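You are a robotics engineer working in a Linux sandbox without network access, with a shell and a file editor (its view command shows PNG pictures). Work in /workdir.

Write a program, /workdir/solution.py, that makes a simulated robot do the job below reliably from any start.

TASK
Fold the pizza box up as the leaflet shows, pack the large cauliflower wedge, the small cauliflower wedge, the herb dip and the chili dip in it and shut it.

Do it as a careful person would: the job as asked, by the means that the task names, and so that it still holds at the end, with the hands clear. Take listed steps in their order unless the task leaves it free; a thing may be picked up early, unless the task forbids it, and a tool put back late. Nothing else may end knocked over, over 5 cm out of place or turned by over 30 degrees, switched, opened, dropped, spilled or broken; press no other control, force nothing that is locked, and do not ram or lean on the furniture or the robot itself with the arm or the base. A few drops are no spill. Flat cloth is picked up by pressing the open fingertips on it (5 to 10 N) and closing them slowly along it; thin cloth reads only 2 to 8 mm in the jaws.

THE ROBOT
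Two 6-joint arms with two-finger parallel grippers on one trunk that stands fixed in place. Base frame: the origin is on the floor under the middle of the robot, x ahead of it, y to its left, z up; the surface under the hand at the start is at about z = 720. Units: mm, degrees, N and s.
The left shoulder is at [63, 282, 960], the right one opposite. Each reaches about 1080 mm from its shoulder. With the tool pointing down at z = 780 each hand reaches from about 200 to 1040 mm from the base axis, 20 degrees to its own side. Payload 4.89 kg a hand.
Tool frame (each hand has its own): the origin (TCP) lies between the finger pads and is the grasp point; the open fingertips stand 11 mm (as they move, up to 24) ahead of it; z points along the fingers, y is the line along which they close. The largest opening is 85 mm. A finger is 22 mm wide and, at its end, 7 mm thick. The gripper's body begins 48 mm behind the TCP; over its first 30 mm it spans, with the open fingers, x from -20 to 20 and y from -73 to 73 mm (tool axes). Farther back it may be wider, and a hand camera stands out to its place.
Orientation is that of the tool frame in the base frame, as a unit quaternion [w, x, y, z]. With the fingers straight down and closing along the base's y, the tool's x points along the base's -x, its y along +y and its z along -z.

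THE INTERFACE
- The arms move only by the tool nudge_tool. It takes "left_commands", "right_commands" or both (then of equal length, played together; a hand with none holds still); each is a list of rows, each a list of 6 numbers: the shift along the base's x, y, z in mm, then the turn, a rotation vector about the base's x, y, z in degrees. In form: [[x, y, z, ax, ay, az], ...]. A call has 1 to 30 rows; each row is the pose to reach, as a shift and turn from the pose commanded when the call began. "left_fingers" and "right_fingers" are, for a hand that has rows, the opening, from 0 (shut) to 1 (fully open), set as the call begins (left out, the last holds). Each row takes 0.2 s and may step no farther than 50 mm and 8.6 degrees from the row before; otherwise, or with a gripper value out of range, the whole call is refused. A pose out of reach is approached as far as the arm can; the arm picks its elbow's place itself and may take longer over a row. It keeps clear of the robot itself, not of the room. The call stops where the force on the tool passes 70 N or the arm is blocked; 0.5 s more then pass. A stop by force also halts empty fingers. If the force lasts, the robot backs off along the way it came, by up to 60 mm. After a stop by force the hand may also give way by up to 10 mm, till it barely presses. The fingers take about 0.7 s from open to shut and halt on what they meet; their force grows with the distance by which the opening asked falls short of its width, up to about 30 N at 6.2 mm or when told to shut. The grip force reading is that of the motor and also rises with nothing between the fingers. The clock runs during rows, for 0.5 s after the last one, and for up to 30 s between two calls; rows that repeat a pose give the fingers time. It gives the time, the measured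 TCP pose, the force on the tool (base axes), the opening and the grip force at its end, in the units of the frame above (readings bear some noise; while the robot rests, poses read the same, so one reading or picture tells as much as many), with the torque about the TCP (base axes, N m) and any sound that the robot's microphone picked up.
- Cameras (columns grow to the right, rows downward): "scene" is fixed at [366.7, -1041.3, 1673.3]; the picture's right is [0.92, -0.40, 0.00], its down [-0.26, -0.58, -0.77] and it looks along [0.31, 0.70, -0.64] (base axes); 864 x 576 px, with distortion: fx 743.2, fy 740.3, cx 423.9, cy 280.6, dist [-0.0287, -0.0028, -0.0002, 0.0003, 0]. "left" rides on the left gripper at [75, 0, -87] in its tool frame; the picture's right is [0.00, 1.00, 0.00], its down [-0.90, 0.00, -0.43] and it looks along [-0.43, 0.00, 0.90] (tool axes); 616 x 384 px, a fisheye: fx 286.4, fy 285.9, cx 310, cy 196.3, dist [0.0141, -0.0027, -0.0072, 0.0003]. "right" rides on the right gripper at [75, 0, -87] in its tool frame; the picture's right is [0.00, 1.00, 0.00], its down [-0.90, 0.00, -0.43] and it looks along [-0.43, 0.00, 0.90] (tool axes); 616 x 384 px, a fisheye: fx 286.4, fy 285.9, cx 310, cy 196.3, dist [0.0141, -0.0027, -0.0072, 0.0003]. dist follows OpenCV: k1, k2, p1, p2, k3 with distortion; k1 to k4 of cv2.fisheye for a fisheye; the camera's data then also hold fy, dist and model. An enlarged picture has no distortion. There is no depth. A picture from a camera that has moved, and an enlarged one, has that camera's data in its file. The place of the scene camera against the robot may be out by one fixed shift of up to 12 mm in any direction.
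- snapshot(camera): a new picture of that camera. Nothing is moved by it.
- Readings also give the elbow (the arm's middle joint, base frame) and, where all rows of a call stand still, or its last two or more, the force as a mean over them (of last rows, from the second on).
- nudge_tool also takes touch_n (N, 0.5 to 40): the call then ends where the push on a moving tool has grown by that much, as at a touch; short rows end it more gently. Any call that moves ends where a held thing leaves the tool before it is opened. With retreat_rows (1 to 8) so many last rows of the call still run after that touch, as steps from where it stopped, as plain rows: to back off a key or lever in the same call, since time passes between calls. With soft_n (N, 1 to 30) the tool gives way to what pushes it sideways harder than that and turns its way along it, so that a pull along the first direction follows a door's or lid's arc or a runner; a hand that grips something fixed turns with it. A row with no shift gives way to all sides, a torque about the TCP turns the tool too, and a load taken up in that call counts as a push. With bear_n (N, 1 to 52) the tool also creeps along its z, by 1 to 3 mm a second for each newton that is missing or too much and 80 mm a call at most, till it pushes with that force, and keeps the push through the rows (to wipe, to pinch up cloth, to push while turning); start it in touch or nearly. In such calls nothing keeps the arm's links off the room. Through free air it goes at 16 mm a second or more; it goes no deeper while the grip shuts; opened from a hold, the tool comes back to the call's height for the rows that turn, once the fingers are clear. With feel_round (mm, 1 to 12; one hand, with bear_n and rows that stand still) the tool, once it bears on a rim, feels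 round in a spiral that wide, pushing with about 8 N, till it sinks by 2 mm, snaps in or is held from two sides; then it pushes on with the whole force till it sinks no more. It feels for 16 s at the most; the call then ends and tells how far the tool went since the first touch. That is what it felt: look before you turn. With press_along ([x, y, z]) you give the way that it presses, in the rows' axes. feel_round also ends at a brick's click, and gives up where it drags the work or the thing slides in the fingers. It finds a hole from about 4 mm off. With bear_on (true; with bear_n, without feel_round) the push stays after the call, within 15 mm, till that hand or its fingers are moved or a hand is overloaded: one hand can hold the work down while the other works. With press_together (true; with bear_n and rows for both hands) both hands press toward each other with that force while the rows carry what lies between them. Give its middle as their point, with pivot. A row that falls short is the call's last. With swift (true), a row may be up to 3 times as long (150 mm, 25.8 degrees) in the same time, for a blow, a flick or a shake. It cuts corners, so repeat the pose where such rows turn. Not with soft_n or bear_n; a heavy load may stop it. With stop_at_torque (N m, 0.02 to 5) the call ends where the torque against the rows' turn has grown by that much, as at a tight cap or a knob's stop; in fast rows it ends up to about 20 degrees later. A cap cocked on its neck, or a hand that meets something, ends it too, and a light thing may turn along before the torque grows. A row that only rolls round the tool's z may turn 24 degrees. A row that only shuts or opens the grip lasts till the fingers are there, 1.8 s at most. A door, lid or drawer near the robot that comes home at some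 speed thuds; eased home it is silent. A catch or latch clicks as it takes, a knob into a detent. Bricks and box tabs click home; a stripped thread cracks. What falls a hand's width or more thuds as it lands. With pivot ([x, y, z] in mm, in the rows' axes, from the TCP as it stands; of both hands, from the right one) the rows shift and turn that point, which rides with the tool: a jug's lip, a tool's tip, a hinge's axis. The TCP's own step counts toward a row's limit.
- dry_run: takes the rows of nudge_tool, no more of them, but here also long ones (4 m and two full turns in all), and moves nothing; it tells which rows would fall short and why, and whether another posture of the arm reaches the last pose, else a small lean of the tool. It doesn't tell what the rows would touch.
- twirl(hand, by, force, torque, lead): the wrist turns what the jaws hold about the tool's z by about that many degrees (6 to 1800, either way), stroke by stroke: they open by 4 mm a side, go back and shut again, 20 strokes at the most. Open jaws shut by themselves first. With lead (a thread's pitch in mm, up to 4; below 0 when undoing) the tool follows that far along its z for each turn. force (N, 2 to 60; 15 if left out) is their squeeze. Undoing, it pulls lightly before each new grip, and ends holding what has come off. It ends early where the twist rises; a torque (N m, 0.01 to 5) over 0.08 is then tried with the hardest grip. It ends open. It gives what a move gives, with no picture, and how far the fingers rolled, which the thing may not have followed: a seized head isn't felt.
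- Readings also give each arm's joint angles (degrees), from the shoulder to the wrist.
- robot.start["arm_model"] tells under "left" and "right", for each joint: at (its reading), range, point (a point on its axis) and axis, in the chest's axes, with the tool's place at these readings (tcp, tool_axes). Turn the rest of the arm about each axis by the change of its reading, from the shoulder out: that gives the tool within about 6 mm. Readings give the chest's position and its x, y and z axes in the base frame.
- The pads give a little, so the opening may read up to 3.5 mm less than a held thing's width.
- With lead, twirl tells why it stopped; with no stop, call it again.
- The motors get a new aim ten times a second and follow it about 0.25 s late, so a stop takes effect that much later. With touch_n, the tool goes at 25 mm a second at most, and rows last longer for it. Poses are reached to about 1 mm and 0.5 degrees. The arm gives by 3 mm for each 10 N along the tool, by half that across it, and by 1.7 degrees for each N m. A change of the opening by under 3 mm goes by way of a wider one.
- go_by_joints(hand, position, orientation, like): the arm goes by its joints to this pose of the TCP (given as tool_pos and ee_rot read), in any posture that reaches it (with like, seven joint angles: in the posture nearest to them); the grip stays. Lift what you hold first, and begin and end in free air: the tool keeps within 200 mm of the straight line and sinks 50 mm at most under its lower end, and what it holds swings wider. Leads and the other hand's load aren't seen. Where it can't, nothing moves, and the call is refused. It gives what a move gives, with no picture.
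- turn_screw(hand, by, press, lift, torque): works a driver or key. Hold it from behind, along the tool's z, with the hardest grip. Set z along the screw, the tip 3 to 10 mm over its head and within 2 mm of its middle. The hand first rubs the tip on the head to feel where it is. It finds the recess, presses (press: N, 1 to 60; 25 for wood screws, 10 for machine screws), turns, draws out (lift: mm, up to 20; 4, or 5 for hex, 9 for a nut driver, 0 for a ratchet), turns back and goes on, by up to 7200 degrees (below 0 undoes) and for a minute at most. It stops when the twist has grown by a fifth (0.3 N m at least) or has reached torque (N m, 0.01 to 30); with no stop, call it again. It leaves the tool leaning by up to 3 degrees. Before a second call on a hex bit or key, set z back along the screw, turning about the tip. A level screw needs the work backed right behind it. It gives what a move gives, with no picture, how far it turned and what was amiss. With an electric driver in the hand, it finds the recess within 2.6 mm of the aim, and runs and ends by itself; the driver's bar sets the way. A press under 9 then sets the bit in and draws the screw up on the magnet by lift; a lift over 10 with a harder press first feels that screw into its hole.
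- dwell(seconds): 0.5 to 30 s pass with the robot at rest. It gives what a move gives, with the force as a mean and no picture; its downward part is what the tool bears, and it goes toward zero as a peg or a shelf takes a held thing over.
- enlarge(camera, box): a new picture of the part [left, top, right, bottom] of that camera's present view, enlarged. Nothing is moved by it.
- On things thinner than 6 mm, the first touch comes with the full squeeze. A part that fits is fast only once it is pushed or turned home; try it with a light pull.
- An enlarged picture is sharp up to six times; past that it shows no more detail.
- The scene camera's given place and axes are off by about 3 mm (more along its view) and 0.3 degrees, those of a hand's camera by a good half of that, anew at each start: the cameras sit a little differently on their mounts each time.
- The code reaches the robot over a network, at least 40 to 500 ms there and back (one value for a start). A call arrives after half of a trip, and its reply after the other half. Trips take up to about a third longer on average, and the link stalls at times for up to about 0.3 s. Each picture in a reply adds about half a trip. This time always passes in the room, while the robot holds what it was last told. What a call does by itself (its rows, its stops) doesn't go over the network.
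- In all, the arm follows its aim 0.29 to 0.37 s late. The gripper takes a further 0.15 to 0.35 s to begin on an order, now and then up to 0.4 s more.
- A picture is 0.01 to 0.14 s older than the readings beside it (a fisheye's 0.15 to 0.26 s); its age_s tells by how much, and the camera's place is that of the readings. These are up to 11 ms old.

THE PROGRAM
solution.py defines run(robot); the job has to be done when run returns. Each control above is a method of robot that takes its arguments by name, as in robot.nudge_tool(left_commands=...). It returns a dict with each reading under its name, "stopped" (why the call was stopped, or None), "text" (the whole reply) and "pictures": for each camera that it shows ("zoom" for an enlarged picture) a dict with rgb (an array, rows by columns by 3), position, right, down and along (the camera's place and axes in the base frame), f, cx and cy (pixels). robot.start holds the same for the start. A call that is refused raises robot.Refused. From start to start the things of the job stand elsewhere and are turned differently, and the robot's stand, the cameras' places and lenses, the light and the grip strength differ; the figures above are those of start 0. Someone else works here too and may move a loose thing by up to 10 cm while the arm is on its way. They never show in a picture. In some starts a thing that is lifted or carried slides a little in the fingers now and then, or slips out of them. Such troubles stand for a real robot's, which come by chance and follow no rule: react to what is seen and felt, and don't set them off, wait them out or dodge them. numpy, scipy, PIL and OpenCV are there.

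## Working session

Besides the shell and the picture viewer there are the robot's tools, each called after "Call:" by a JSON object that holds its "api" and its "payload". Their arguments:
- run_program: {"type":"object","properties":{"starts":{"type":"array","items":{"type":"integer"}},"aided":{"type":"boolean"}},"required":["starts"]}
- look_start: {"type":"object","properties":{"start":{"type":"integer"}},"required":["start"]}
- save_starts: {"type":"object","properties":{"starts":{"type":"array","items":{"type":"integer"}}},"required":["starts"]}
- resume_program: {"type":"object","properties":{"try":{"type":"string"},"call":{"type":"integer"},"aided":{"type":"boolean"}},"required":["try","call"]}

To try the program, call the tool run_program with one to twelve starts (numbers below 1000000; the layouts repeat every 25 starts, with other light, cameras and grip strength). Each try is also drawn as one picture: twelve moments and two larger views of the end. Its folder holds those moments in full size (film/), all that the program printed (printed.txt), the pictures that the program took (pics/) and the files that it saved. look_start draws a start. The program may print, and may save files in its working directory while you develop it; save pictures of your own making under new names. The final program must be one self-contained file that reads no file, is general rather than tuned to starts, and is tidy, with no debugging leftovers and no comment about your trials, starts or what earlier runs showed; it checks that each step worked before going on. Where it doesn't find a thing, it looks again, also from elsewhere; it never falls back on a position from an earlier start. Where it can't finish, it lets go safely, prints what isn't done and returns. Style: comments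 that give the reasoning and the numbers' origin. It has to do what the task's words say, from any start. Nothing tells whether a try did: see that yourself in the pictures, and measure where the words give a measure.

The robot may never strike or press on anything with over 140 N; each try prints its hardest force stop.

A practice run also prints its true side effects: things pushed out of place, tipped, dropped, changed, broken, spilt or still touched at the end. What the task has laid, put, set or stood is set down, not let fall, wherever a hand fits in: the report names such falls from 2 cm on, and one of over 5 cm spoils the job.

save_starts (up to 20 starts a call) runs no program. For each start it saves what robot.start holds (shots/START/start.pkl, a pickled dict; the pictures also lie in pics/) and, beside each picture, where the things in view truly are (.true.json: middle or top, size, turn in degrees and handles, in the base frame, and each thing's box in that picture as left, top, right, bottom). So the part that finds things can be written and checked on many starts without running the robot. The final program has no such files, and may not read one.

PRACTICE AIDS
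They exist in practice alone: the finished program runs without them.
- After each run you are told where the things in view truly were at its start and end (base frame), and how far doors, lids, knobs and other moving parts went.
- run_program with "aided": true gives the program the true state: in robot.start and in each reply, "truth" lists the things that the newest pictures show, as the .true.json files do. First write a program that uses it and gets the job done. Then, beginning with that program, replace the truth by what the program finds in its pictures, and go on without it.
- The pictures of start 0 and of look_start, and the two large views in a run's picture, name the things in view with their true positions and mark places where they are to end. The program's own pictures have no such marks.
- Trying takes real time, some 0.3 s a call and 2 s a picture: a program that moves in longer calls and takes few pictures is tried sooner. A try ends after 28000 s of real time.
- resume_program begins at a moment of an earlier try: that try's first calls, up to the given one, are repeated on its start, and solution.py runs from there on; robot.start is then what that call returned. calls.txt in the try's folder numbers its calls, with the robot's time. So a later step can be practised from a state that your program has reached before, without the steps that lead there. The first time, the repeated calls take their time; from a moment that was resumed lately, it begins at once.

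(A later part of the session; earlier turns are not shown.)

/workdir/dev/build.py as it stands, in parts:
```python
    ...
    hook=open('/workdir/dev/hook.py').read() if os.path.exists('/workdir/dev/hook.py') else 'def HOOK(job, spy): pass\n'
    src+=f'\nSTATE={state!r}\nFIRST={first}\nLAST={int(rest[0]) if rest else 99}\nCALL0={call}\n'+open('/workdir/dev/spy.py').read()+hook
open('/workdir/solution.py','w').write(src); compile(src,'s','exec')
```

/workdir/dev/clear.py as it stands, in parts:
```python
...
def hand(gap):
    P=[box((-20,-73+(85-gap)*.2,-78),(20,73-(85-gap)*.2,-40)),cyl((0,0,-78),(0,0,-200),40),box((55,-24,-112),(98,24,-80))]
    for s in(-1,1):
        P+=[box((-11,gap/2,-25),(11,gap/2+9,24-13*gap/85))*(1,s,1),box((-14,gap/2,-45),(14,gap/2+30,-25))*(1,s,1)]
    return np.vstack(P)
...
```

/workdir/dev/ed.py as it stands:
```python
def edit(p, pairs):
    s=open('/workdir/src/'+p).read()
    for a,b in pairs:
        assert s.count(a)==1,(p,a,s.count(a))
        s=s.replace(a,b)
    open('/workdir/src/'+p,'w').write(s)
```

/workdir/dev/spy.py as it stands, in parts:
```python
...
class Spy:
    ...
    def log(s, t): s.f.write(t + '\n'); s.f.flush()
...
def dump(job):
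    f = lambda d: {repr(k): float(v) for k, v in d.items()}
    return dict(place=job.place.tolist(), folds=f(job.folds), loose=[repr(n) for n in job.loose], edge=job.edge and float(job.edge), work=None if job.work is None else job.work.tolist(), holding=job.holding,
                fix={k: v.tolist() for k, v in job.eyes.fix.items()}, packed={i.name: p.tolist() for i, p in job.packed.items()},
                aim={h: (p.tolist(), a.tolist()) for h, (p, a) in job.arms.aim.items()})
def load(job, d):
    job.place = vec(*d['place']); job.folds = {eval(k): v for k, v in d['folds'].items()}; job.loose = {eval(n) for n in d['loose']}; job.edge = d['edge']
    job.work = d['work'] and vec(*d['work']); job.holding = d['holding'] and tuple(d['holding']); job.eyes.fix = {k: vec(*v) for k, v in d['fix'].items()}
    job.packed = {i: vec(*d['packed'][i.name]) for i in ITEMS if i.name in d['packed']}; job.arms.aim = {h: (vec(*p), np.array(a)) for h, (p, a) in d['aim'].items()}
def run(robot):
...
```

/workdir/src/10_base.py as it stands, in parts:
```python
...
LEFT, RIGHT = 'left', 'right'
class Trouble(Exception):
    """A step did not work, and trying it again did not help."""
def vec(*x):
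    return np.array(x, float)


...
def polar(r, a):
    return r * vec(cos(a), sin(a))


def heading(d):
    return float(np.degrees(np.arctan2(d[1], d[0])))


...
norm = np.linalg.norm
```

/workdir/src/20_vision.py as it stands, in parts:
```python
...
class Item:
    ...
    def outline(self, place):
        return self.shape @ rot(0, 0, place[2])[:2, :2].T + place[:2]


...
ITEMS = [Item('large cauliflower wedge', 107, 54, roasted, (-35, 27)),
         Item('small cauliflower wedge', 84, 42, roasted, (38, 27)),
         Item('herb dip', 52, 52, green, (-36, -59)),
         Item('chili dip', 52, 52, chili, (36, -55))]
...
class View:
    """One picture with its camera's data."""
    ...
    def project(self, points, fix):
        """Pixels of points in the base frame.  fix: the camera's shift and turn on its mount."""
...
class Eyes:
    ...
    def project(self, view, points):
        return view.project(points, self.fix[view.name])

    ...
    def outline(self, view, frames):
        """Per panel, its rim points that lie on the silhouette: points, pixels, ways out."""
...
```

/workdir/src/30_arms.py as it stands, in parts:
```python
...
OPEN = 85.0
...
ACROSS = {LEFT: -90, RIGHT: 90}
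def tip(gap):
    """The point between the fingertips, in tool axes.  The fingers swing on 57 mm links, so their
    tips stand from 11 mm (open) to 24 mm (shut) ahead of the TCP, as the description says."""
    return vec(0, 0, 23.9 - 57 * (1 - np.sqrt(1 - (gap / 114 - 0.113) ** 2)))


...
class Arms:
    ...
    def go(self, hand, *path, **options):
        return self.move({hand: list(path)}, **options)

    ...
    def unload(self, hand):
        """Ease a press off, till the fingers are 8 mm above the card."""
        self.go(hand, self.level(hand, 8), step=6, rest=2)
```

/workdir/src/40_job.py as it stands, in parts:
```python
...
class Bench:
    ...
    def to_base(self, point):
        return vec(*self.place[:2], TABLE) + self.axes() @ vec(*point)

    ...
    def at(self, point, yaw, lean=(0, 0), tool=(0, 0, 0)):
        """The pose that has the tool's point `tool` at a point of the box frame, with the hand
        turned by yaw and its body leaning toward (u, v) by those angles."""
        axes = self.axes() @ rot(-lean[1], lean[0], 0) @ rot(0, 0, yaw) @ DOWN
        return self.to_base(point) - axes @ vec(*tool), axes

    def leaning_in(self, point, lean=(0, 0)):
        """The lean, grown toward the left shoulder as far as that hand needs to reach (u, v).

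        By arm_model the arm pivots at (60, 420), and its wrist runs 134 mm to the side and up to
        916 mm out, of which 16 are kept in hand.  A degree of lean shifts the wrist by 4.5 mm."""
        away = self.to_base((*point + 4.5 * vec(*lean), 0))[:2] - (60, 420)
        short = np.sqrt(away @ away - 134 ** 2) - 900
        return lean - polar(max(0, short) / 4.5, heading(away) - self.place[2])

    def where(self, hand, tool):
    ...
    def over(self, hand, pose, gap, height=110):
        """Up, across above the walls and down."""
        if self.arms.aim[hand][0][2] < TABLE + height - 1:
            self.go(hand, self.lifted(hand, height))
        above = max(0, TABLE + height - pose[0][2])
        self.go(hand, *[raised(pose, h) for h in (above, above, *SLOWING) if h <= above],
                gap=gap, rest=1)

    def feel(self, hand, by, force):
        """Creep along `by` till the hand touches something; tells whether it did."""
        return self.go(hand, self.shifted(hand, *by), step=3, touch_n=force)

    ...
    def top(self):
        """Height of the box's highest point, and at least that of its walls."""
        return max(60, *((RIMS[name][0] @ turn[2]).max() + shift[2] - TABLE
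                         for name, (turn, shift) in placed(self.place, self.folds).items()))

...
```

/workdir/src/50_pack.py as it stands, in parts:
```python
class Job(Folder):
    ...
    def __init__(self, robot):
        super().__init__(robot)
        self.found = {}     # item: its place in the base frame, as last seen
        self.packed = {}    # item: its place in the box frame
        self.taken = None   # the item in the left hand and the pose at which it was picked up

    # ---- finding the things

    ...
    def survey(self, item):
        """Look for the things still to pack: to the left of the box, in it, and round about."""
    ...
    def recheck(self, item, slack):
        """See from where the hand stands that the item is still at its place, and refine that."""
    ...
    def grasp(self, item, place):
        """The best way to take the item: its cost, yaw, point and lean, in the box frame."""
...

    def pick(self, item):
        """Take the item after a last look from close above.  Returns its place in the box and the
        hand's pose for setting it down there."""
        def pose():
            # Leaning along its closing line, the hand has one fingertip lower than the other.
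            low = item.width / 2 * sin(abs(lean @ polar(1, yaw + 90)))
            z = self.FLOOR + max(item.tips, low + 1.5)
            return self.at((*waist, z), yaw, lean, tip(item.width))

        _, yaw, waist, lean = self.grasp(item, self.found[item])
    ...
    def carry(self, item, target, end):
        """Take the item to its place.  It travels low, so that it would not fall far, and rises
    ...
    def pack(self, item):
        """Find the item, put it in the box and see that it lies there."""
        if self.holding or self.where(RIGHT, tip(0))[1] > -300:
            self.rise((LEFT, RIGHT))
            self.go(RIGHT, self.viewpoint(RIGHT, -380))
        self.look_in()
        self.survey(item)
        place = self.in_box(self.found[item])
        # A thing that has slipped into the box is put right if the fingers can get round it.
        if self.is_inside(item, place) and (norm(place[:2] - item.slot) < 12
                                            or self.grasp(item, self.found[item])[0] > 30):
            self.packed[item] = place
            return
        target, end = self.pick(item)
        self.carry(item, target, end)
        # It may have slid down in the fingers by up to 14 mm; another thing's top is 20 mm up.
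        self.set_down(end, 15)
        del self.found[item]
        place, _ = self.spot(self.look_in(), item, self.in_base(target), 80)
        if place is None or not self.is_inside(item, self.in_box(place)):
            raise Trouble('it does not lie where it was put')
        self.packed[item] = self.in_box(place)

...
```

View /workdir/runs/067_start19/film.png

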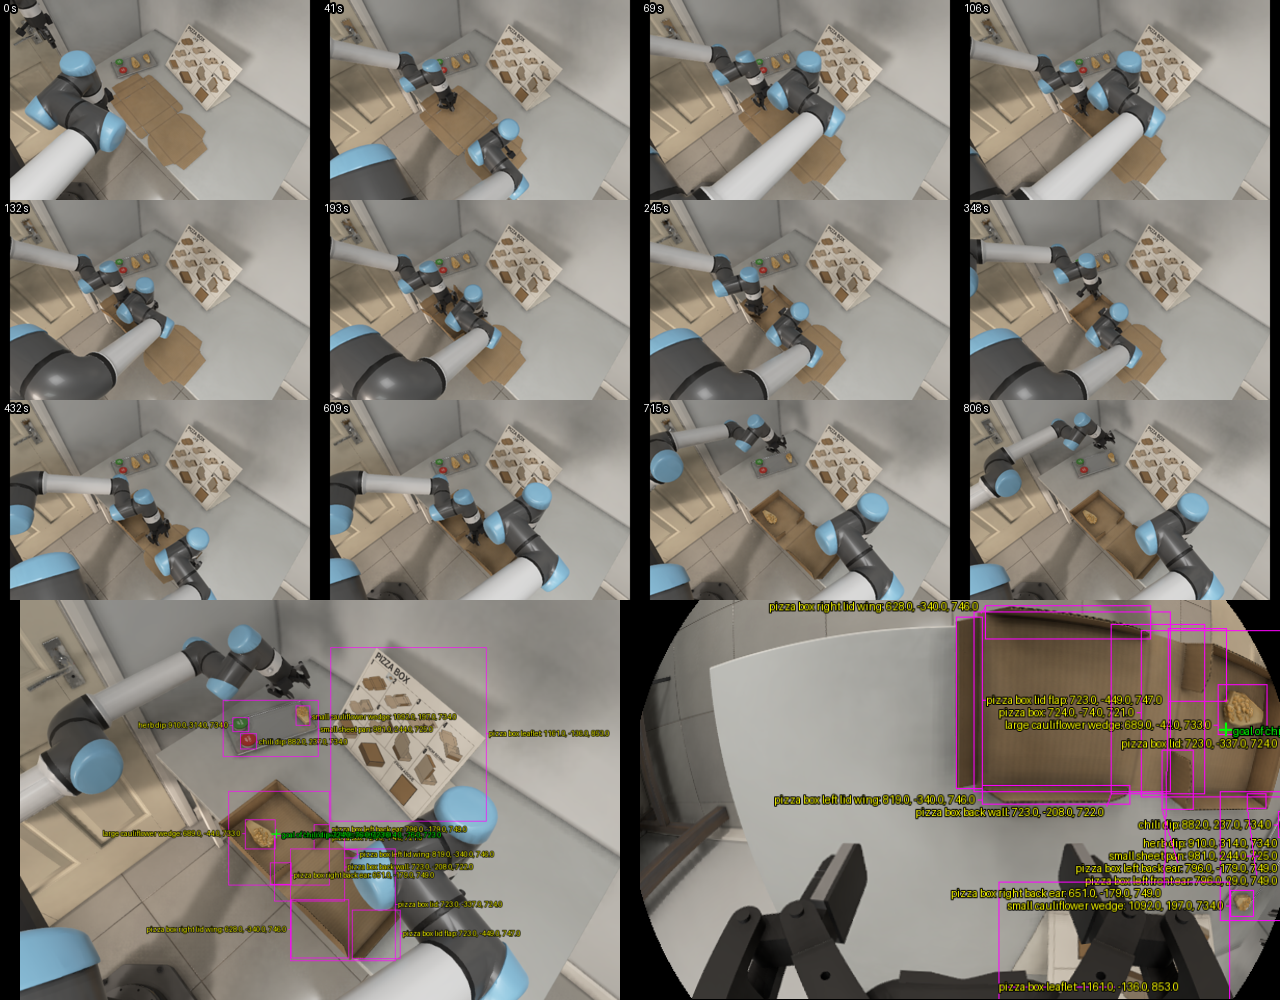

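```bash
cd /workdir && cat src/20_vision.py
```

```text
# ------------------------------------------------------------------------- the blank's shape

def mirrored(half):
    return half + [(-u, v) for u, v in half[::-1]]


# name: (parent, a point of the crease, direction from the crease into the panel, outline), all
# on the flat blank.  The sizes were measured on enlarged hand-camera pictures of it.
PANELS = {
    'base': (None, (0, 0), (1, 0), mirrored([(101.5, -106.5), (101.5, 106.5)])),
    'front': ('base', (0, 106.5), (0, 1), mirrored([(103, 106.5), (103, 161.5)])),
    'top': ('front', (0, 161.5), (0, 1), mirrored([(99.3, 161.5), (99.3, 168)])),
    'inner': ('top', (0, 168), (0, 1), mirrored(
        [(99, 168), (96.4, 221.5), (74, 221.5), (72, 224.5), (41, 224.5), (39, 221.5)])),
    'back': ('base', (0, -106.5), (0, -1), mirrored([(102, -106.5), (102, -161.5)])),
    'lid': ('back', (0, -161.5), (0, -1), mirrored([(98.3, -161.5), (98.3, -364.5)])),
    'flap': ('lid', (0, -364.5), (0, -1), mirrored([(92.5, -364.5), (81.3, -410)])),
}
for s in (-1, 1):
    PANELS['side', s] = ('base', (s * 101.5, 0), (s, 0), [(s * u, v) for u, v in (
        (101.5, -104.3), (156.3, -104.3), (156.3, 104.3), (101.5, 104.3))])
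    PANELS['wing', s] = ('lid', (s * 97.5, 0), (s, 0), [(s * u, v) for u, v in (
        (97.5, -167), (106.5, -168.6), (115, -174), (126, -185.6), (135, -200), (144.2, -219),
        (144.2, -338.3), (97.5, -357))])
    for e in (-1, 1):
        PANELS['ear', s, e] = (('side', s), (0, e * 103.3), (0, e), [(s * u, e * v) for u, v in (
            (104.5, 103.3), (154.4, 103.3), (154.4, 143.5), (144.2, 163), (104.5, 163))])


def rim(outline, spacing=6.0):
    """Points all round an outline, with the direction of the edge at each."""
    corners = np.array(outline, float)
    points, ways = [], []
    for a, b in zip(corners, np.roll(corners, -1, 0)):
        n = int(np.ceil(norm(b - a) / spacing))
        points += [a + (b - a) * k / n for k in range(n)]
        ways += [(b - a) / norm(b - a)] * n
    return np.c_[points, np.zeros(len(points))], np.c_[ways, np.zeros(len(ways))]


RIMS = {name: rim(panel[3]) for name, panel in PANELS.items()}


def placed(place, folds):
    """Each panel's turn and shift from the flat blank to the base frame.

    place is the box's (x, y, yaw); folds gives the angle of each crease that is not flat."""
    frames = {}
    for name, (parent, crease, (du, dv), _) in PANELS.items():
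        if parent is None:
            frames[name] = rot(0, 0, place[2]), vec(place[0], place[1], TABLE + CARD / 2)
            continue
        turn, shift = frames[parent]
        if folds.get(name):
            own, at = rot(dv * folds[name], -du * folds[name], 0), vec(*crease, 0)
            turn, shift = turn @ own, shift + turn @ (at - own @ at)
        frames[name] = turn, shift
    return frames


# ------------------------------------------------------------------------- the things to pack

class Item:
    """A thing to pack.  Its place is (x, y, heading): its middle, and where its head points.

    colour maps log(red / green) and log(green / blue) to 0..1; slot is its (u, v) in the box.
    The fingers take it `waist` ahead of its middle, with their tips `tips` above its bottom.  A
    match counts from the score `least` on, which is about half of what a clear view gives."""

    def __init__(self, name, length, width, colour, slot):
        self.name, self.width, self.colour, self.slot = name, width, colour, vec(*slot)
        self.round = length == width
        if self.round:
            self.shape = np.array([polar(width / 2, a) for a in range(0, 360, 15)])
            # The pads take a dip by its lid, with their tips above the pan's 6 mm rim.
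            self.waist, self.tips, self.least = 0.0, 9.0, 0.25
        else:
            # A thin stem widens to the head; the pads take it where it is widest.
            half = [(-0.5, 0.15), (0.13, 0.49), (0.4, 0.41), (0.5, 0.08)]
            self.shape = np.array(half + [(a, -b) for a, b in half[::-1]]) * (length, width)
            self.waist, self.tips, self.least = 0.15 * length, 4.0, 0.4

    def outline(self, place):
        return self.shape @ rot(0, 0, place[2])[:2, :2].T + place[:2]


# The colour limits lie between the ratios that pictures show on the things and on the card.

def roasted(red, yellow):
    """Cauliflower is yellower than card of the same redness; the lids are far off in redness."""
    return np.clip((yellow - 1.3 * red - 0.03) / 0.045, 0, 1) * (red > -0.05) * (red < 0.45)


# Glare washes a dip's lid out to a fifth of its colour, so these two go by its hue.

def green(red, yellow):
    return np.clip((np.minimum(-red, yellow) - 0.02) / 0.08, 0, 1)


def chili(red, yellow):
    return np.clip((red - 2 * abs(yellow) - 0.03) / 0.1, 0, 1)


# The sizes were measured like the blank's.  The slots leave 10 mm or more to the walls, where the
# lid's wings and flap come down, and room for the fingers and the knuckles beside each thing.
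ITEMS = [Item('large cauliflower wedge', 107, 54, roasted, (-35, 27)),
         Item('small cauliflower wedge', 84, 42, roasted, (38, 27)),
         Item('herb dip', 52, 52, green, (-36, -59)),
         Item('chili dip', 52, 52, chili, (36, -55))]


# ------------------------------------------------------------------------- pictures

class View:
    """One picture with its camera's data."""

    def __init__(self, name, picture):
        self.name, self.data = name, picture
        self.axes = np.array([picture['right'], picture['down'], picture['along']], float)
        self.position = np.array(picture['position'], float)
        self.rgb = cv2.GaussianBlur(np.asarray(picture['rgb'], np.float32), (0, 0), 0.7)
        # The ratio of red to blue tells brown card from the grey table in light and in shadow,
        # and a colour cast only adds a constant to its logarithm.  The 8 calms dark pixels.
        self.logs = np.log(self.rgb + 8)
        self.warmth = np.ascontiguousarray(self.logs[..., 0] - self.logs[..., 2])
        # The black fingers and the corners outside the lens's circle tell nothing.
        bright = self.rgb.max(-1)
        self.lit = (bright > 0.3 * np.percentile(bright, 65)).astype(np.float32)

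    def project(self, points, fix):
        """Pixels of points in the base frame.  fix: the camera's shift and turn on its mount."""
        q = ((points - self.position) @ self.axes.T - fix[:3]) @ rot(*fix[3:])
        x, y, z = np.moveaxis(q, -1, 0)
        k = self.data.get('dist')
        if self.data.get('model') == 'fisheye':
            r = np.hypot(x, y) + 1e-9
            t = np.minimum(np.arctan2(r, z), 1.4)   # farther out the polynomial folds back
            scale = t * np.polyval([k[3], k[2], k[1], k[0], 1], t * t) / r
        else:
            scale = 1 / np.maximum(z, 1)
            if k is not None:
                scale = scale * (1 + k[0] * np.minimum((x * x + y * y) * scale ** 2, 2))
        f = self.data['f']
        return np.stack([self.data['cx'] + f * x * scale,
                         self.data['cy'] + self.data.get('fy', f) * y * scale], -1)


def sample(image, pixels):
    """An image's values at a 2-D array of pixels; 0 outside it."""
    p = pixels.astype(np.float32)
    return cv2.remap(image, p[..., 0], p[..., 1], cv2.INTER_LINEAR)


def grid(low, high, cell, z):
    """Points of a level grid; rows run along x and columns along y."""
    x, y = np.meshgrid(np.arange(low[0], high[0], cell), np.arange(low[1], high[1], cell),
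                       indexing='ij')
    return np.stack([x, y, np.full(x.shape, z)], -1)


# How many pixels from the model's outline an edge is sought, in the rounds of a fit.
COARSE, FINE = (14, 9, 5, 3), (6, 4, 3)


class Eyes:
    """Finds the box by laying the outline of its model on the edges in the pictures."""

    STEP = 0.12    # least fall in warmth across the card's edge; card is 0.35 to 0.6 warmer

    def __init__(self):
        self.fix = {hand: np.zeros(6) for hand in (LEFT, RIGHT)}

    def project(self, view, points):
        return view.project(points, self.fix[view.name])

    def silhouette(self, view, frames):
        mask = np.zeros(view.warmth.shape, np.uint8)
        for name, (turn, shift) in frames.items():
            pixels = self.project(view, RIMS[name][0] @ turn.T + shift)
            cv2.fillPoly(mask, [np.round(pixels * 16).astype(np.int32)], 1, shift=4)
        return mask.astype(np.float32)

    def outline(self, view, frames):
        """Per panel, its rim points that lie on the silhouette: points, pixels, ways out."""
        mask, found = self.silhouette(view, frames), {}
        for name, (turn, shift) in frames.items():
            way = RIMS[name][1]
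            flat = RIMS[name][0] + way
            points = flat @ turn.T + shift
            pixels = self.project(view, points)
            along = self.project(view, points + way @ turn.T) - pixels
            out = along[:, ::-1] * (1, -1) / (norm(along, axis=1)[:, None] + 1e-9)
            cover = sample(mask, pixels[:, None] + out[:, None] * vec(-6, -3, 3, 6)[:, None])
            lean = cover @ vec(1, 1, -1, -1)
            out *= np.sign(lean)[:, None]
            # Of the card's two faces, the one that shows farther out makes the silhouette.
            face = np.sign(((self.project(view, points + turn[:, 2]) - pixels) * out).sum(1))
            flat[:, 2] = face * CARD / 2
            keep = abs(lean) > 1.9
            if keep.any():
                found[name] = flat[keep], self.project(view, flat[keep] @ turn.T + shift), out[keep]
        return found

    def edges(self, view, pixels, out, reach):
        """How far out, within reach, the card's edge lies from each pixel; whether an edge is
        there; whether the spot is in plain view at all."""
        t = np.arange(-reach - 1.5, reach + 1.6, 0.5)
        line = pixels[:, None] + out[:, None] * t[:, None]
        warm, lit = sample(view.warmth, line), sample(view.lit, line) > 0.5
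        fall = (warm[:, :-6] - warm[:, 6:]) * lit[:, :-6] * lit[:, 6:]
        t = t[3:-3]
        # Of two clear edges the nearer one wins; the steepest part of its fall places it finely.
        best = np.argmax(np.minimum(fall, 0.3 + 0.1 * fall) * (1 - 0.3 * (t / reach) ** 2), 1)
        steep = np.maximum(warm[:, 2:-4] - warm[:, 4:-2], 0) ** 2 * (abs(t - t[best, None]) <= 2)
        offset = steep @ t / (steep.sum(1) + 1e-9)
        middle = len(t) // 2
        return offset, fall.max(1) > self.STEP, lit[:, middle] & lit[:, middle + 6]

    def fit(self, views, place, folds, free=(), cameras=(), reaches=COARSE):
        """Refine the box's place, the angles of the free creases and the named cameras' mounts.

        Returns the place, the folds and how many outline points are (on an edge, in view)."""
        def unpack(x):
            for i, name in enumerate(cameras):
                self.fix[name] = x[3 + len(free) + 6 * i:][:6].copy()
            return placed(x[:3], {**folds, **dict(zip(free, x[3:]))})

        def misses(x):
            frames = unpack(x)
            rows = [(x - start) / spread]
            for view, flats, targets, outs in matches:
                points = np.vstack([p @ frames[n][0].T + frames[n][1] for n, p in flats])
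                rows.append(((self.project(view, points) - targets) * outs).sum(1))
            return np.concatenate(rows)

        start = np.r_[place, [folds[n] for n in free], np.zeros(6 * len(cameras))]
        # The mounts are off by about 2 mm and 0.2 degrees (robot's description).  Neighbouring
        # edge points share their errors, so these count about three times as much as one point.
        spread = np.r_[[300] * 3, [10] * len(free), ([0.7] * 3 + [0.07] * 3) * len(cameras)]
        x = start.copy()
        for reach in reaches:
            frames, matches, tally = unpack(x), [], np.zeros(2, int)
            for view in views:
                flats, targets, outs = [], [], []
                for name, (flat, pixels, out) in self.outline(view, frames).items():
                    offset, edge, plain = self.edges(view, pixels, out, reach)
                    tally += (edge & plain & (abs(offset) < 2)).sum(), plain.sum()
                    flats.append((name, flat[edge]))
                    targets.append((pixels + out * offset[:, None])[edge])
                    outs.append(out[edge])
                if flats:
                    matches.append((view, flats, np.vstack(targets), np.vstack(outs)))

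            def loss(z, n=len(x), soft=(reach / 4) ** 2):
                """Cauchy loss on the edges, against false ones; plain squares on the priors."""
                rho = np.array([soft * np.log1p(z / soft), 1 / (1 + z / soft), 0 * z])
                rho[:2, :n] = z[:n], np.ones(n)
                return rho

            x = least_squares(misses, x, loss=loss, max_nfev=12, xtol=1e-5).x
        unpack(x)
        return x[:3], {**folds, **dict(zip(free, x[3:]))}, tally

    def search(self, views, folds, near):
        """The box's rough place anywhere on the table, by sliding its shape over the warmth."""
        cell, low = 5.0, vec(100, -1100)
        ground = grid(low, (1500, 900), cell, TABLE + CARD)
        total, count = np.zeros(ground.shape[:2], np.float32), 0.01
        for view in views:
            pixels = self.project(view, ground)
            warm, lit = sample(view.warmth, pixels), sample(view.lit, pixels) > 0.5
            total += np.clip(warm - np.percentile(warm[lit], 25), 0, 0.4) * lit
            count = count + lit
        warmth, eye, best = (total / count).astype(np.float32), views[0].position, (0, near)
        for yaw in range(-48, 49, 3):
            shape = np.zeros((140, 200), np.uint8)
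            for name, (turn, shift) in placed((*near[:2], yaw), folds).items():
                p = RIMS[name][0] @ turn.T + shift - eye
                p = eye + p * (TABLE + CARD - eye[2]) / p[:, 2:]
                corners = (p[:, 1::-1] - near[1::-1]) / cell + (100, 70)
                cv2.fillPoly(shape, [np.round(corners).astype(np.int32)], 1)
            ring = cv2.dilate(shape, np.ones((11, 11), np.uint8)) - shape
            pattern = (shape / shape.sum() - ring / ring.sum()).astype(np.float32)
            _, score, _, at = cv2.minMaxLoc(cv2.matchTemplate(warmth, pattern, cv2.TM_CCORR))
            if score > best[0]:
                best = score, vec(*(low + cell * vec(at[1] + 70, at[0] + 100)), yaw)
        return best[1]

    def angle(self, views, place, folds, name, angles):
        """Which of these angles of one crease makes the outline lie best on the edges."""
        def score(a):
            frames, points = placed(place, {**folds, name: a}), 0
            for view in views:
                for _, pixels, out in self.outline(view, frames).values():
                    offset, edge, plain = self.edges(view, pixels, out, 3)
                    points += np.where(edge, np.exp(-(offset / 2.5) ** 2), -0.5)[plain].sum()
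            return points

        return max(angles, key=score)

    def spot(self, view, item, low, high, z, others=()):
        """Where the item lies between two corners of a level plane: (x, y, heading) and how well
        it matches there, or None and 0.  others: outlines of known things, which are left out."""
        cell = max(1.0, norm(high - low) / 400)
        half = int(68 / cell)   # half the longest thing and the 9 mm band round it, and a little
        pixels = self.project(view, grid(low, high, cell, z))
        # Most of a picture is grey table, so its median serves as the white balance.
        seen = view.logs[view.lit > 0]
        logs = sample(view.logs, pixels) - np.median(seen - seen[:, 1:2], 0) - np.median(seen[:, 1])
        colour = item.colour(logs[..., 0] - logs[..., 1], logs[..., 1] - logs[..., 2])
        # Card in deep shadow turns yellow too, so what is half as bright as the table is left out.
        colour = (colour * np.clip((logs.max(-1) + 0.7) / 0.3, 0, 1)).astype(np.float32)
        for outline in others:
            cv2.fillPoly(colour, [np.round((outline - low)[:, ::-1] / cell).astype(np.int32)], 0)
        colour = np.pad(colour, half)

        def match(a):
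            """Much colour within the outline and little in a band round it make a good score."""
            shape = np.zeros((2 * half + 1,) * 2, np.uint8)
            corners = item.outline((0, 0, a))[:, ::-1] / cell + half
            cv2.fillPoly(shape, [np.round(corners * 16).astype(np.int32)], 1, shift=4)
            ring = (cv2.distanceTransform(1 - shape, cv2.DIST_L2, 3) < 9 / cell) - 1.0 * shape
            pattern = (shape / shape.sum() - ring / ring.sum()).astype(np.float32)
            _, score, _, at = cv2.minMaxLoc(cv2.matchTemplate(colour, pattern, cv2.TM_CCORR))
            return score, at[::-1], a

        score, at, a = max(map(match, [0] if item.round else range(0, 360, 10)))
        if not item.round:
            score, at, a = max(map(match, np.arange(a - 6, a + 7, 1.5)))
        return (vec(*(low + cell * vec(*at)), a), score) if score > item.least else (None, 0)
```

```bash
cd /workdir && ls shots; ls runs/067_start19/pics/*left.png | tail -32 | head -14 | xargs -n1 basename | tr '\n' ' '; python3 - <<'EOF'
import json,glob
f=sorted(glob.glob('/workdir/shots/0/**/*.true.json',recursive=True))
print(f)
for t in json.load(open(f[-1])):
    if isinstance(t,dict) and any(w in t.get('name','') for w in('wedge','dip','pan')): print(t)
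EOF
```

```text
0
1
10
11
2
3
4
5
6
7
8
9
041_left.png 117_left.png 134_left.png 149_left.png 183_left.png 278_left.png 280_left.png 283_left.png 286_left.png 299_left.png 301_left.png 303_left.png 306_left.png 309_left.png ['/workdir/shots/0/pics/000_left.true.json', '/workdir/shots/0/pics/000_right.true.json', '/workdir/shots/0/pics/000_scene.true.json']
```

Call:
{"api": "save_starts", "payload": {"starts": [12,13,14,15,16,17,18,19,20,21,22,23,24]}}

```text
shots/12: start.pkl, pics/000_scene.true.json, pics/000_right.true.json, pics/000_left.true.json
shots/13: start.pkl, pics/000_scene.true.json, pics/000_right.true.json, pics/000_left.true.json
shots/14: start.pkl, pics/000_scene.true.json, pics/000_right.true.json, pics/000_left.true.json
shots/15: start.pkl, pics/000_scene.true.json, pics/000_right.true.json, pics/000_left.true.json
shots/16: start.pkl, pics/000_scene.true.json, pics/000_right.true.json, pics/000_left.true.json
shots/17: start.pkl, pics/000_scene.true.json, pics/000_right.true.json, pics/000_left.true.json
shots/18: start.pkl, pics/000_scene.true.json, pics/000_right.true.json, pics/000_left.true.json
shots/19: start.pkl, pics/000_scene.true.json, pics/000_right.true.json, pics/000_left.true.json
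shots/20: start.pkl, pics/000_scene.true.json, pics/000_right.true.json, pics/000_left.true.json
shots/21: start.pkl, pics/000_scene.true.json, pics/000_right.true.json, pics/000_left.true.json
shots/22: start.pkl, pics/000_scene.true.json, pics/000_right.true.json, pics/000_left.true.json
shots/23: start.pkl, pics/000_scene.true.json, pics/000_right.true.json, pics/000_left.true.json
shots/24: start.pkl, pics/000_scene.true.json, pics/000_right.true.json, pics/000_left.true.json
```

```bash
cd /workdir
python3 - <<'EOF'
import json,glob,numpy as np
for s in range(25):
    T={}
    for f in glob.glob(f'/workdir/shots/{s}/pics/*.true.json'):
        d=json.load(open(f)); d=d if isinstance(d,list) else d.get('things',d)
        for t in d:
            if isinstance(t,dict): T[t['name']]=t
    if s==0: print([ {k:v for k,v in t.items() if k!='box'} for n,t in T.items() if 'wedge' in n or 'pan' in n or 'herb' in n])
    o=[]
    for n in('large cauliflower wedge','small cauliflower wedge','herb dip','chili dip'):
        if n in T:
            c=np.array(T[n]['centre'][:2]); r=np.sqrt(((c-(60,420))**2).sum()-134**2); o.append(f'{n[:5]} {c.astype(int)} short {r-900:4.0f}')
    print(s,' | '.join(o))
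EOF
python3 - <<'EOF'
import cv2,numpy as np
ims=[cv2.imread(f'/workdir/runs/067_start19/pics/{n}_left.png') for n in('301','303','306','309')]
cv2.imwrite('/workdir/pics/a.png',np.vstack([np.hstack([cv2.resize(i[100:384,130:490],None,fx=2,fy=2,interpolation=cv2.INTER_CUBIC) for i in ims[k:k+2]]) for k in(0,2)]))
EOF
```

```text
[{'name': 'large cauliflower wedge', 'centre': [940.0, 280.0, 734.0], 'size': [107.0, 54.0, 20.0], 'yaw': -74.0, 'tilt': 0, 'foot_top_z': [724.0, 743.0]}, {'name': 'small cauliflower wedge', 'centre': [1025.0, 302.0, 734.0], 'size': [84.0, 42.0, 20.0], 'yaw': 106.0, 'tilt': 0, 'foot_top_z': [724.0, 743.0]}, {'name': 'herb dip', 'centre': [837.0, 293.0, 734.0], 'size': [52.0, 52.0, 21.0], 'yaw': -74.0, 'tilt': 0, 'foot_top_z': [724.0, 745.0]}]
0 large [940 280] short  -19 | small [1025  302] short   63 | herb  [837 293] short -124 | chili [859 214] short  -86
1 large [775 293] short -186 | small [861 312] short -103 | herb  [673 309] short -292 | chili [693 229] short -253
2 large [861 253] short  -93 | small [774 267] short -182 | herb  [949 201] short    6 | chili [961 282] short    2
3 large [822 237] short -128 | small [910 229] short  -39 | herb  [730 283] short -229 | chili [724 201] short -214
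4 large [879 301] short  -83 | small [797 332] short -170 | herb  [955 231] short    5 | chili [983 309] short   20
5 large [821 223] short -125 | small [909 215] short  -37 | herb  [730 271] short -227 | chili [723 189] short -211
6 large [830 229] short -118 | small [918 229] short  -31 | herb  [734 267] short -222 | chili [736 185] short -197
7 large [888 281] short  -71 | small [974 300] short   12 | herb  [786 297] short -176 | chili [805 217] short -140
8 large [875 363] short  -94 | small [787 369] short -184 | herb  [968 319] short    4 | chili [972 400] short    2
9 large [777 268] short -179 | small [864 261] short  -91 | herb  [684 312] short -281 | chili [680 230] short -266
10 large [829 287] short -131 | small [913 313] short  -51 | herb  [726 294] short -236 | chili [752 216] short -191
11 large [825 292] short -136 | small [912 280] short  -47 | herb  [735 342] short -234 | chili [726 261] short -229
12 large [844 225] short -103 | small [931 217] short  -16 | herb  [752 273] short -205 | chili [746 191] short -189
13 large [922 273] short  -36 | small [1002  311] short   39 | herb  [819 266] short -137 | chili [856 193] short  -83
14 large [833 276] short -125 | small [745 270] short -212 | herb  [931 245] short  -22 | chili [923 327] short  -42
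15 large [845 270] short -112 | small [933 273] short  -25 | herb  [748 306] short -216 | chili [752 224] short -193
16 large [893 247] short  -60 | small [981 244] short   28 | herb  [798 287] short -162 | chili [798 205] short -143
17 large [914 214] short  -32 | small [999 190] short   57 | herb  [832 276] short -126 | chili [812 197] short -127
18 large [802 215] short -142 | small [889 210] short  -55 | herb  [708 258] short -246 | chili [705 176] short -224
19 large [979 245] short   26 | small [1061  212] short  114 | herb  [904 315] short  -60 | chili [876 239] short  -75
20 large [820 329] short -146 | small [733 345] short -236 | herb  [907 275] short  -51 | chili [920 356] short  -48
21 large [842 282] short -117 | small [930 281] short  -29 | herb  [747 320] short -219 | chili [748 238] short -201
22 large [765 221] short -180 | small [853 211] short  -91 | herb  [675 270] short -281 | chili [667 189] short -265
23 large [804 267] short -152 | small [722 236] short -226 | herb  [907 265] short  -49 | chili [877 341] short  -90
24 large [733 271] short -224 | small [647 289] short -314 | herb  [819 215] short -125 | chili [834 296] short -128
```

View /workdir/pics/a.png

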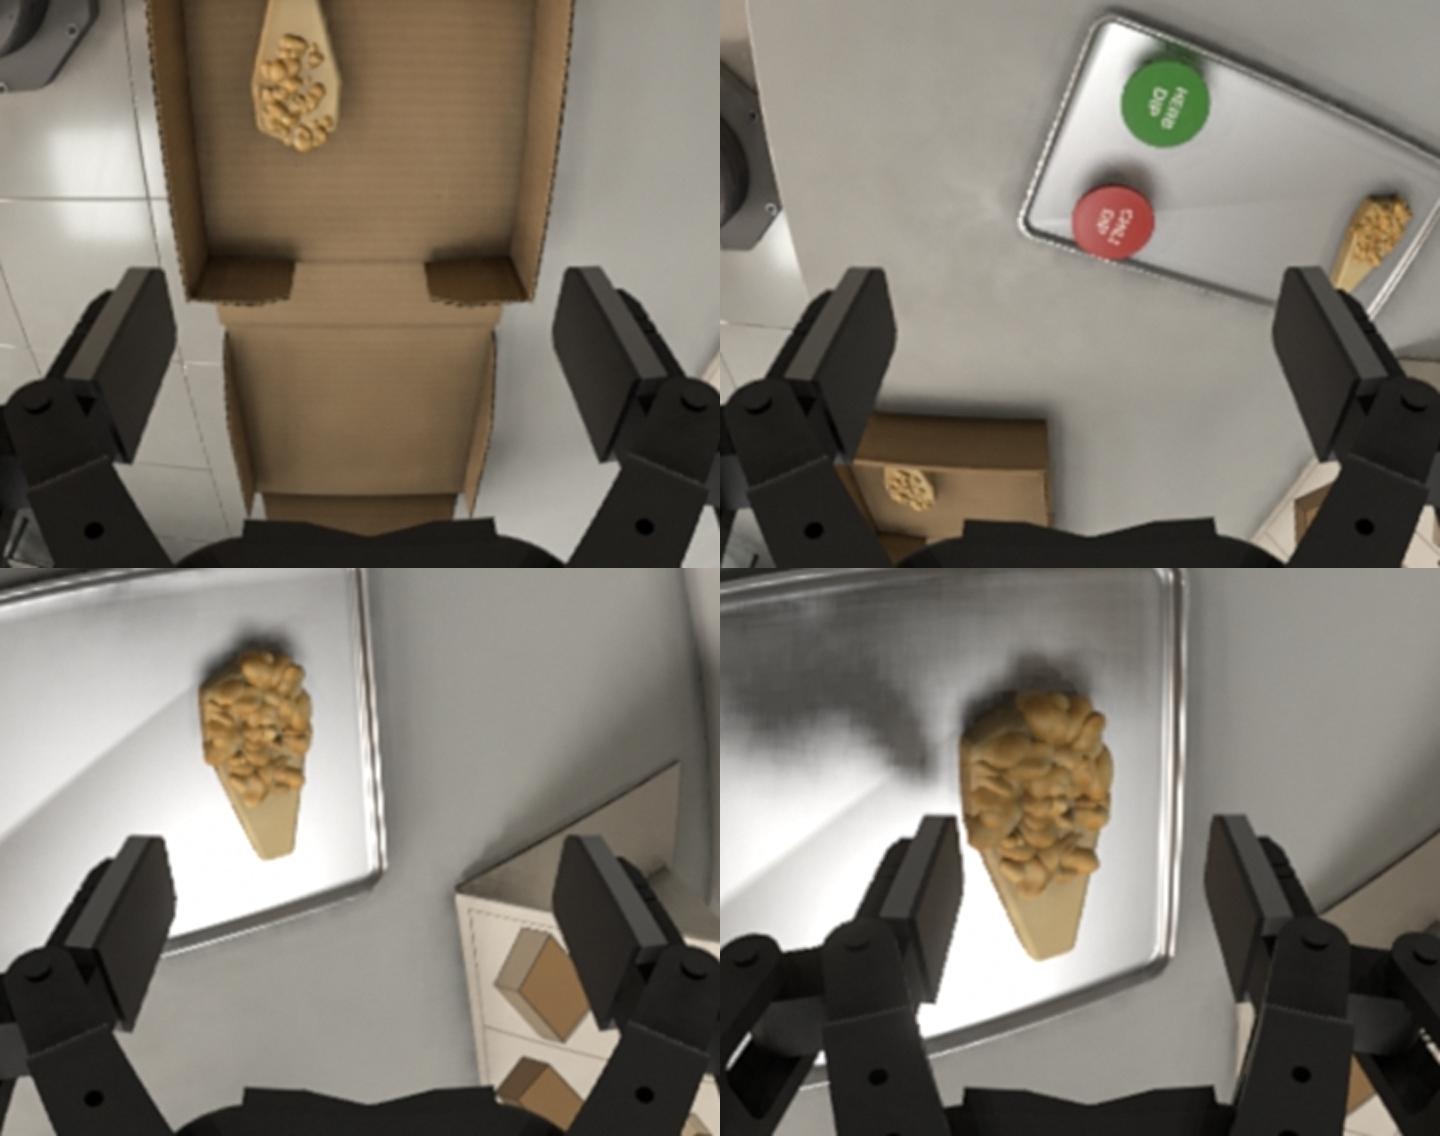

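```bash
cd /workdir && cat > /tmp/t.py <<'EOF'
import json,cv2,numpy as np
src=''.join(open(f'/workdir/src/{f}').read() for f in('10_base.py','20_vision.py'))
exec(src)
def view(n):
    d=json.load(open(f'/workdir/runs/067_start19/pics/{n}_left.json')); d['rgb']=cv2.imread(f'/workdir/runs/067_start19/pics/{n}_left.png')[...,::-1]; return View('left',d)
fix=np.array(json.loads([l for l in open('/workdir/runs/067_start19/log.txt') if l.startswith('STEP 7')][0].split(' ',4)[4])['fix']['left'])
V=[view(306),view(309)]
for px in([(261,244.5),(287.5,295.5)],[(275.5,243),(306.5,291)]):
    r=least_squares(lambda p:np.concatenate([v.project(p[None],fix)[0]-q for v,q in zip(V,px)]),[1050,180,735]); print(r.x.round(1),r.fun.round(1))
# overlay of the outline at several heights
ims=[]
for v in V:
    im=cv2.resize(v.data['rgb'][...,::-1].copy(),None,fx=5,fy=5,interpolation=cv2.INTER_CUBIC)
    for z,c in((724,(255,0,0)),(738,(0,255,0)),(743,(0,0,255))):
        o=ITEMS[1].outline(vec(1061,212,70)); p=v.project(np.c_[o,np.full(len(o),z)],fix)*5+2
        cv2.polylines(im,[p.round().astype(np.int32)],True,c,1)
    ims.append(im[600:1600,1050:1750])
cv2.imwrite('/workdir/pics/a.png',np.hstack(ims))
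EOF
python3 /tmp/t.py
```

```text
[1042.7  181.8  742.1] [-0.1  0.1  0.1 -0.1]
[1053.4  174.6  740.3] [ 0.6 -0.4 -0.4  0.3]
```

View /workdir/pics/a.png

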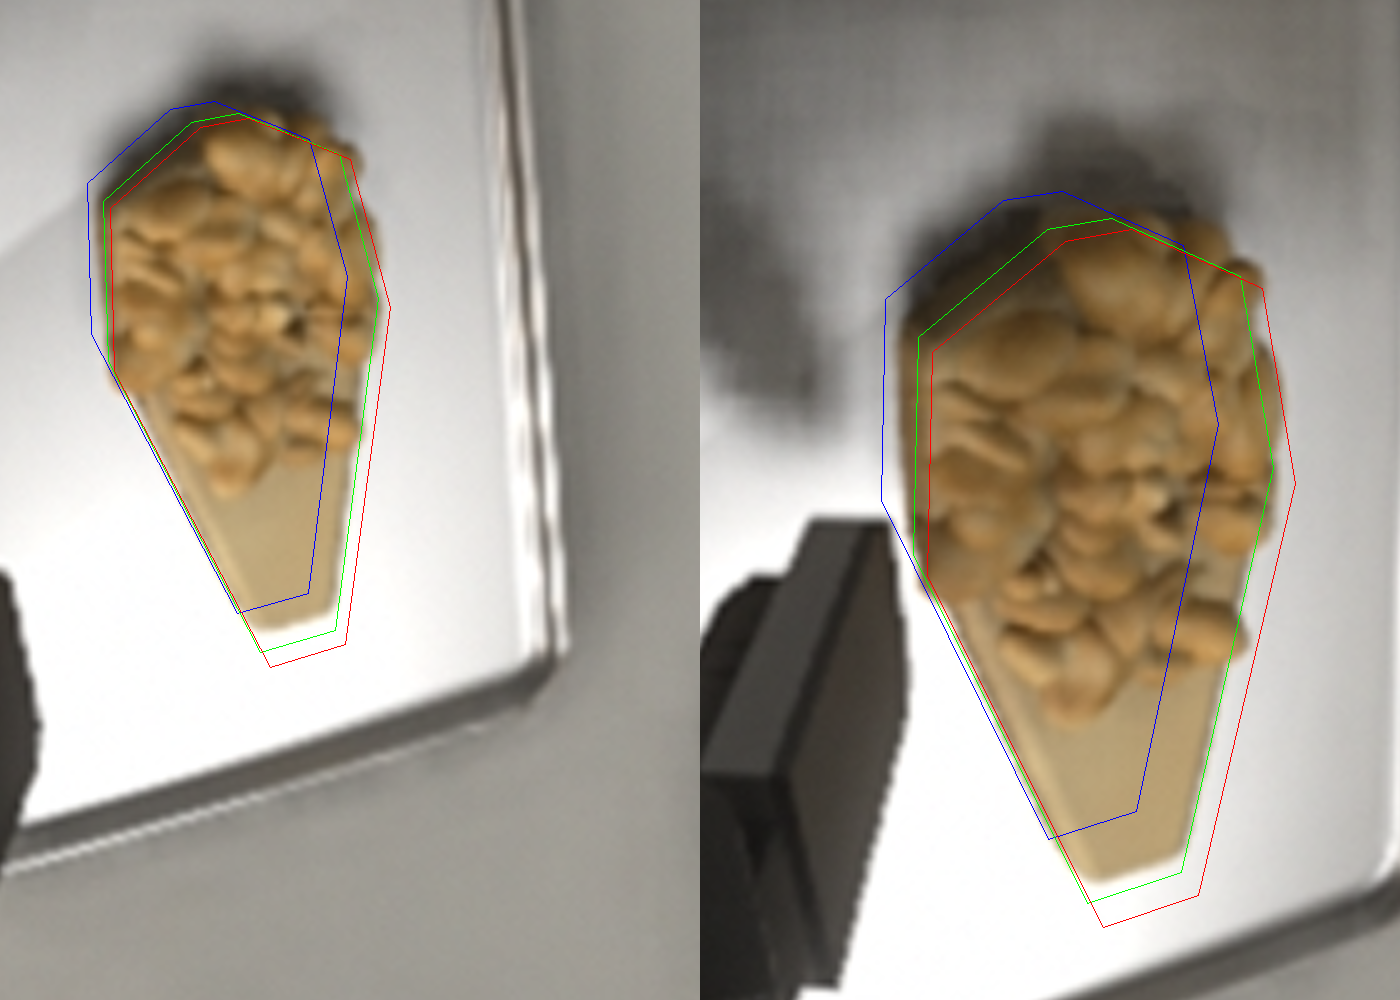

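```bash
cd /workdir && grep -h -B0 -A2 "pick<pack.*TOUCH" runs/06*/log.txt runs/053*/log.txt | cut -c1-130 | head -30; python3 - <<'EOF'
import sys; sys.path.insert(0,'dev')
from ed import edit
edit('40_job.py',[
('''        916 mm out, of which 16 are kept in hand.  A degree of lean shifts the wrist by 4.5 mm."""
        away = self.to_base((*point + 4.5 * vec(*lean), 0))[:2] - (60, 420)
        short = np.sqrt(away @ away - 134 ** 2) - 900
        return lean - polar(max(0, short) / 4.5, heading(away) - self.place[2])
''','''        916 mm out, of which 16 are kept in hand.  A degree of lean gains 4.5 mm at first and less
        later on, as the wrist's last link tilts too."""
        away = self.to_base((*point + 4.5 * vec(*lean), 0))[:2] - (60, 420)
        short = np.sqrt(away @ away - 134 ** 2) - 900
        more = np.interp(short, (0, 90, 124, 148), (0, 20, 30, 40))
        return lean - polar(more, heading(away) - self.place[2])
'''),
])
edit('50_pack.py',[
('''        self.taken = None   # the item in the left hand and the pose at which it was picked up
''','''        self.taken = None   # the item in the left hand and the pose at which it was picked up
        self.vacant = None  # (x, y) on the pan from which the first item was taken
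'''),
('''    def pick(self, item):
''','''    def draw_in(self, item):
        """Slide the item from the pan's far end to the place that the first one has left free.

        4 N are ten times its weight, so it follows the fingertip, and too little to drag the pan."""
        # The leaning fingers touch with their near edge, 7 mm short of their middle.
        point = self.grasp(item, self.found[item])[2] + (7, 0)
        lean = self.leaning_in(point)
        self.over(LEFT, self.at((*point, 70), ACROSS[LEFT], lean, tip(0)), OPEN)
        point = self.grasp(item, self.recheck(item, 20))[2] + (7, 0)
        self.go(LEFT, self.at((*point, 45), ACROSS[LEFT], lean, tip(0)), gap=0, rest=4)
        # The things are 20 mm high; a fingertip that sinks lower has missed.
        if not self.feel(LEFT, (0, 0, -28), 2):
            raise Trouble('it is not under the fingertip')
        position, axes = self.arms.aim[LEFT]
        way = vec(*self.vacant - self.found[item][:2], 0)
        self.go(LEFT, self.arms.aim[LEFT], rest=5, bear_n=4, press_along=[0, 0, -1])
        self.go(LEFT, (position + way, axes), step=6, rest=1, bear_n=4, press_along=[0, 0, -1])
        self.arms.unload(LEFT)

    def pick(self, item):
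'''),
('''        target, end = self.pick(item)
        self.carry(item, target, end)
''','''        # Far out the hand must lean, and from about 10 degrees on its upper fingertip barely
        # reaches below the thing's top.
        if self.vacant is not None and norm(self.leaning_in(place[:2])) > 10:
            self.draw_in(item)
            self.survey(item)
        target, end = self.pick(item)
        self.carry(item, target, end)
'''),
('''        del self.found[item]
''','''        source = self.found.pop(item)[:2]
        self.vacant = source if self.vacant is None else self.vacant
'''),
])
s=open('dev/spy.py').read()
s=s.replace("    job.packed = {i:","    job.vacant = vec(*d.get('vacant') or (979.8, 242.2)) if d['packed'] else None\n    job.packed = {i:")
s=s.replace("holding=job.holding,","holding=job.holding, vacant=None if job.vacant is None else job.vacant.tolist(),")
open('dev/spy.py','w').write(s)
EOF
python3 dev/build.py res 067_start19 7 7
```

```text
#263 678s pick<pack L[332.6 299.1 36.7] e[0.4 -0.3 2.4] F[-0.1 0.7 1.3] g56.4 TOUCH
#264 679s pick<pack L[332.2 299.  40.4] e[0. -0.4 -0.3] F[0.1 0.9 -0.4] g56.4 
#265 681s grip<pick<pack L[332.3 299.  40.7] e[0.1 -0.3 0.1] F[0.2 -0.5 -0.2] g30.4 
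--
#278 706s pick<pack L[339.7 295.6 37.7] e[0.1 -0.1 3.2] F[-0.9 -0.3 0.8] g56.3 TOUCH
#279 708s pick<pack L[340.4 294.9 41.8] e[0.8 -0.8 0.1] F[0.1 0.3 -0.5] g56.3 
#280 710s grip<pick<pack L[340.4 294.9 41.7] e[0.6 -0.6 -0. ] F[0.2 -0.5 -0.5] g30.6 
--
#293 735s pick<pack L[347.6 290.7 38.5] e[0.3 -0.2 3.9] F[-0.  0.4 0.9] g56.6 TOUCH
#294 736s pick<pack L[347.5 290.6 42.6] e[0.3 -0.3 0.1] F[1.1 -0.1 0.8] g56.6 
#295 739s grip<pick<pack L[347.5 290.6 42.6] e[0.2 -0.2 0.1] F[-0.1 0.3 0.2] g30.5 
--
#265 590s pick<pack L[325.3 306.5 36.9] e[0.5 -0.1 2.5] F[-0.3 0.2 0.9] g56.5 TOUCH
#266 592s pick<pack L[325.1 306.6 40.8] e[0.3 0. -0.1] F[-0.3 -0.1 -0.4] g56.5 
#267 594s grip<pick<pack L[325.1 306.5 40.9] e[0.2 -0.1 0. ] F[0.6 -0.2 0.1] g30.2 
--
#280 614s pick<pack L[333.4 303.7 37.7] e[0.3 -0.2 3.1] F[0.4 0.4 1.7] g56.4 TOUCH
#281 615s pick<pack L[333.3 303.9 41.7] e[0.2 0. -0. ] F[-0.1 -0.1 0.8] g56.4 
#282 617s grip<pick<pack L[333.3 303.9 41.7] e[0.1 0. -0. ] F[-0.6 -0. -0.5] g30.3 
--
#295 637s pick<pack L[341.5 299.4 38.6] e[0.7 0.4 3.9] F[0.3 0.8 0.6] g56.0 TOUCH
#296 638s pick<pack L[341.3 299.2 42.2] e[0.5 0.2 -0.4] F[-0.4 -0.3 -0.1] g56.0 
#297 640s grip<pick<pack L[341.3 299.2 42.4] e[0.4 0.2 -0.1] F[0.5 0.4 -0.3] g30.5 
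--
#333 696s pick<pack L[346.2 294.6 39.1] e[-2.4 0.2 4.2] F[-0.6 0.7 1. ] g56.0 TOUCH
#334 697s pick<pack L[346.4 294.9 42.6] e[-2.2 0.4 -0.5] F[-0.3 1.1 -0.3] g56.0 
#335 699s grip<pick<pack L[346.3 294.9 42.9] e[-1.7 0.3 -0.1] F[-0.1 0.8 0.2] g30.1 
067_start19 call 252
```

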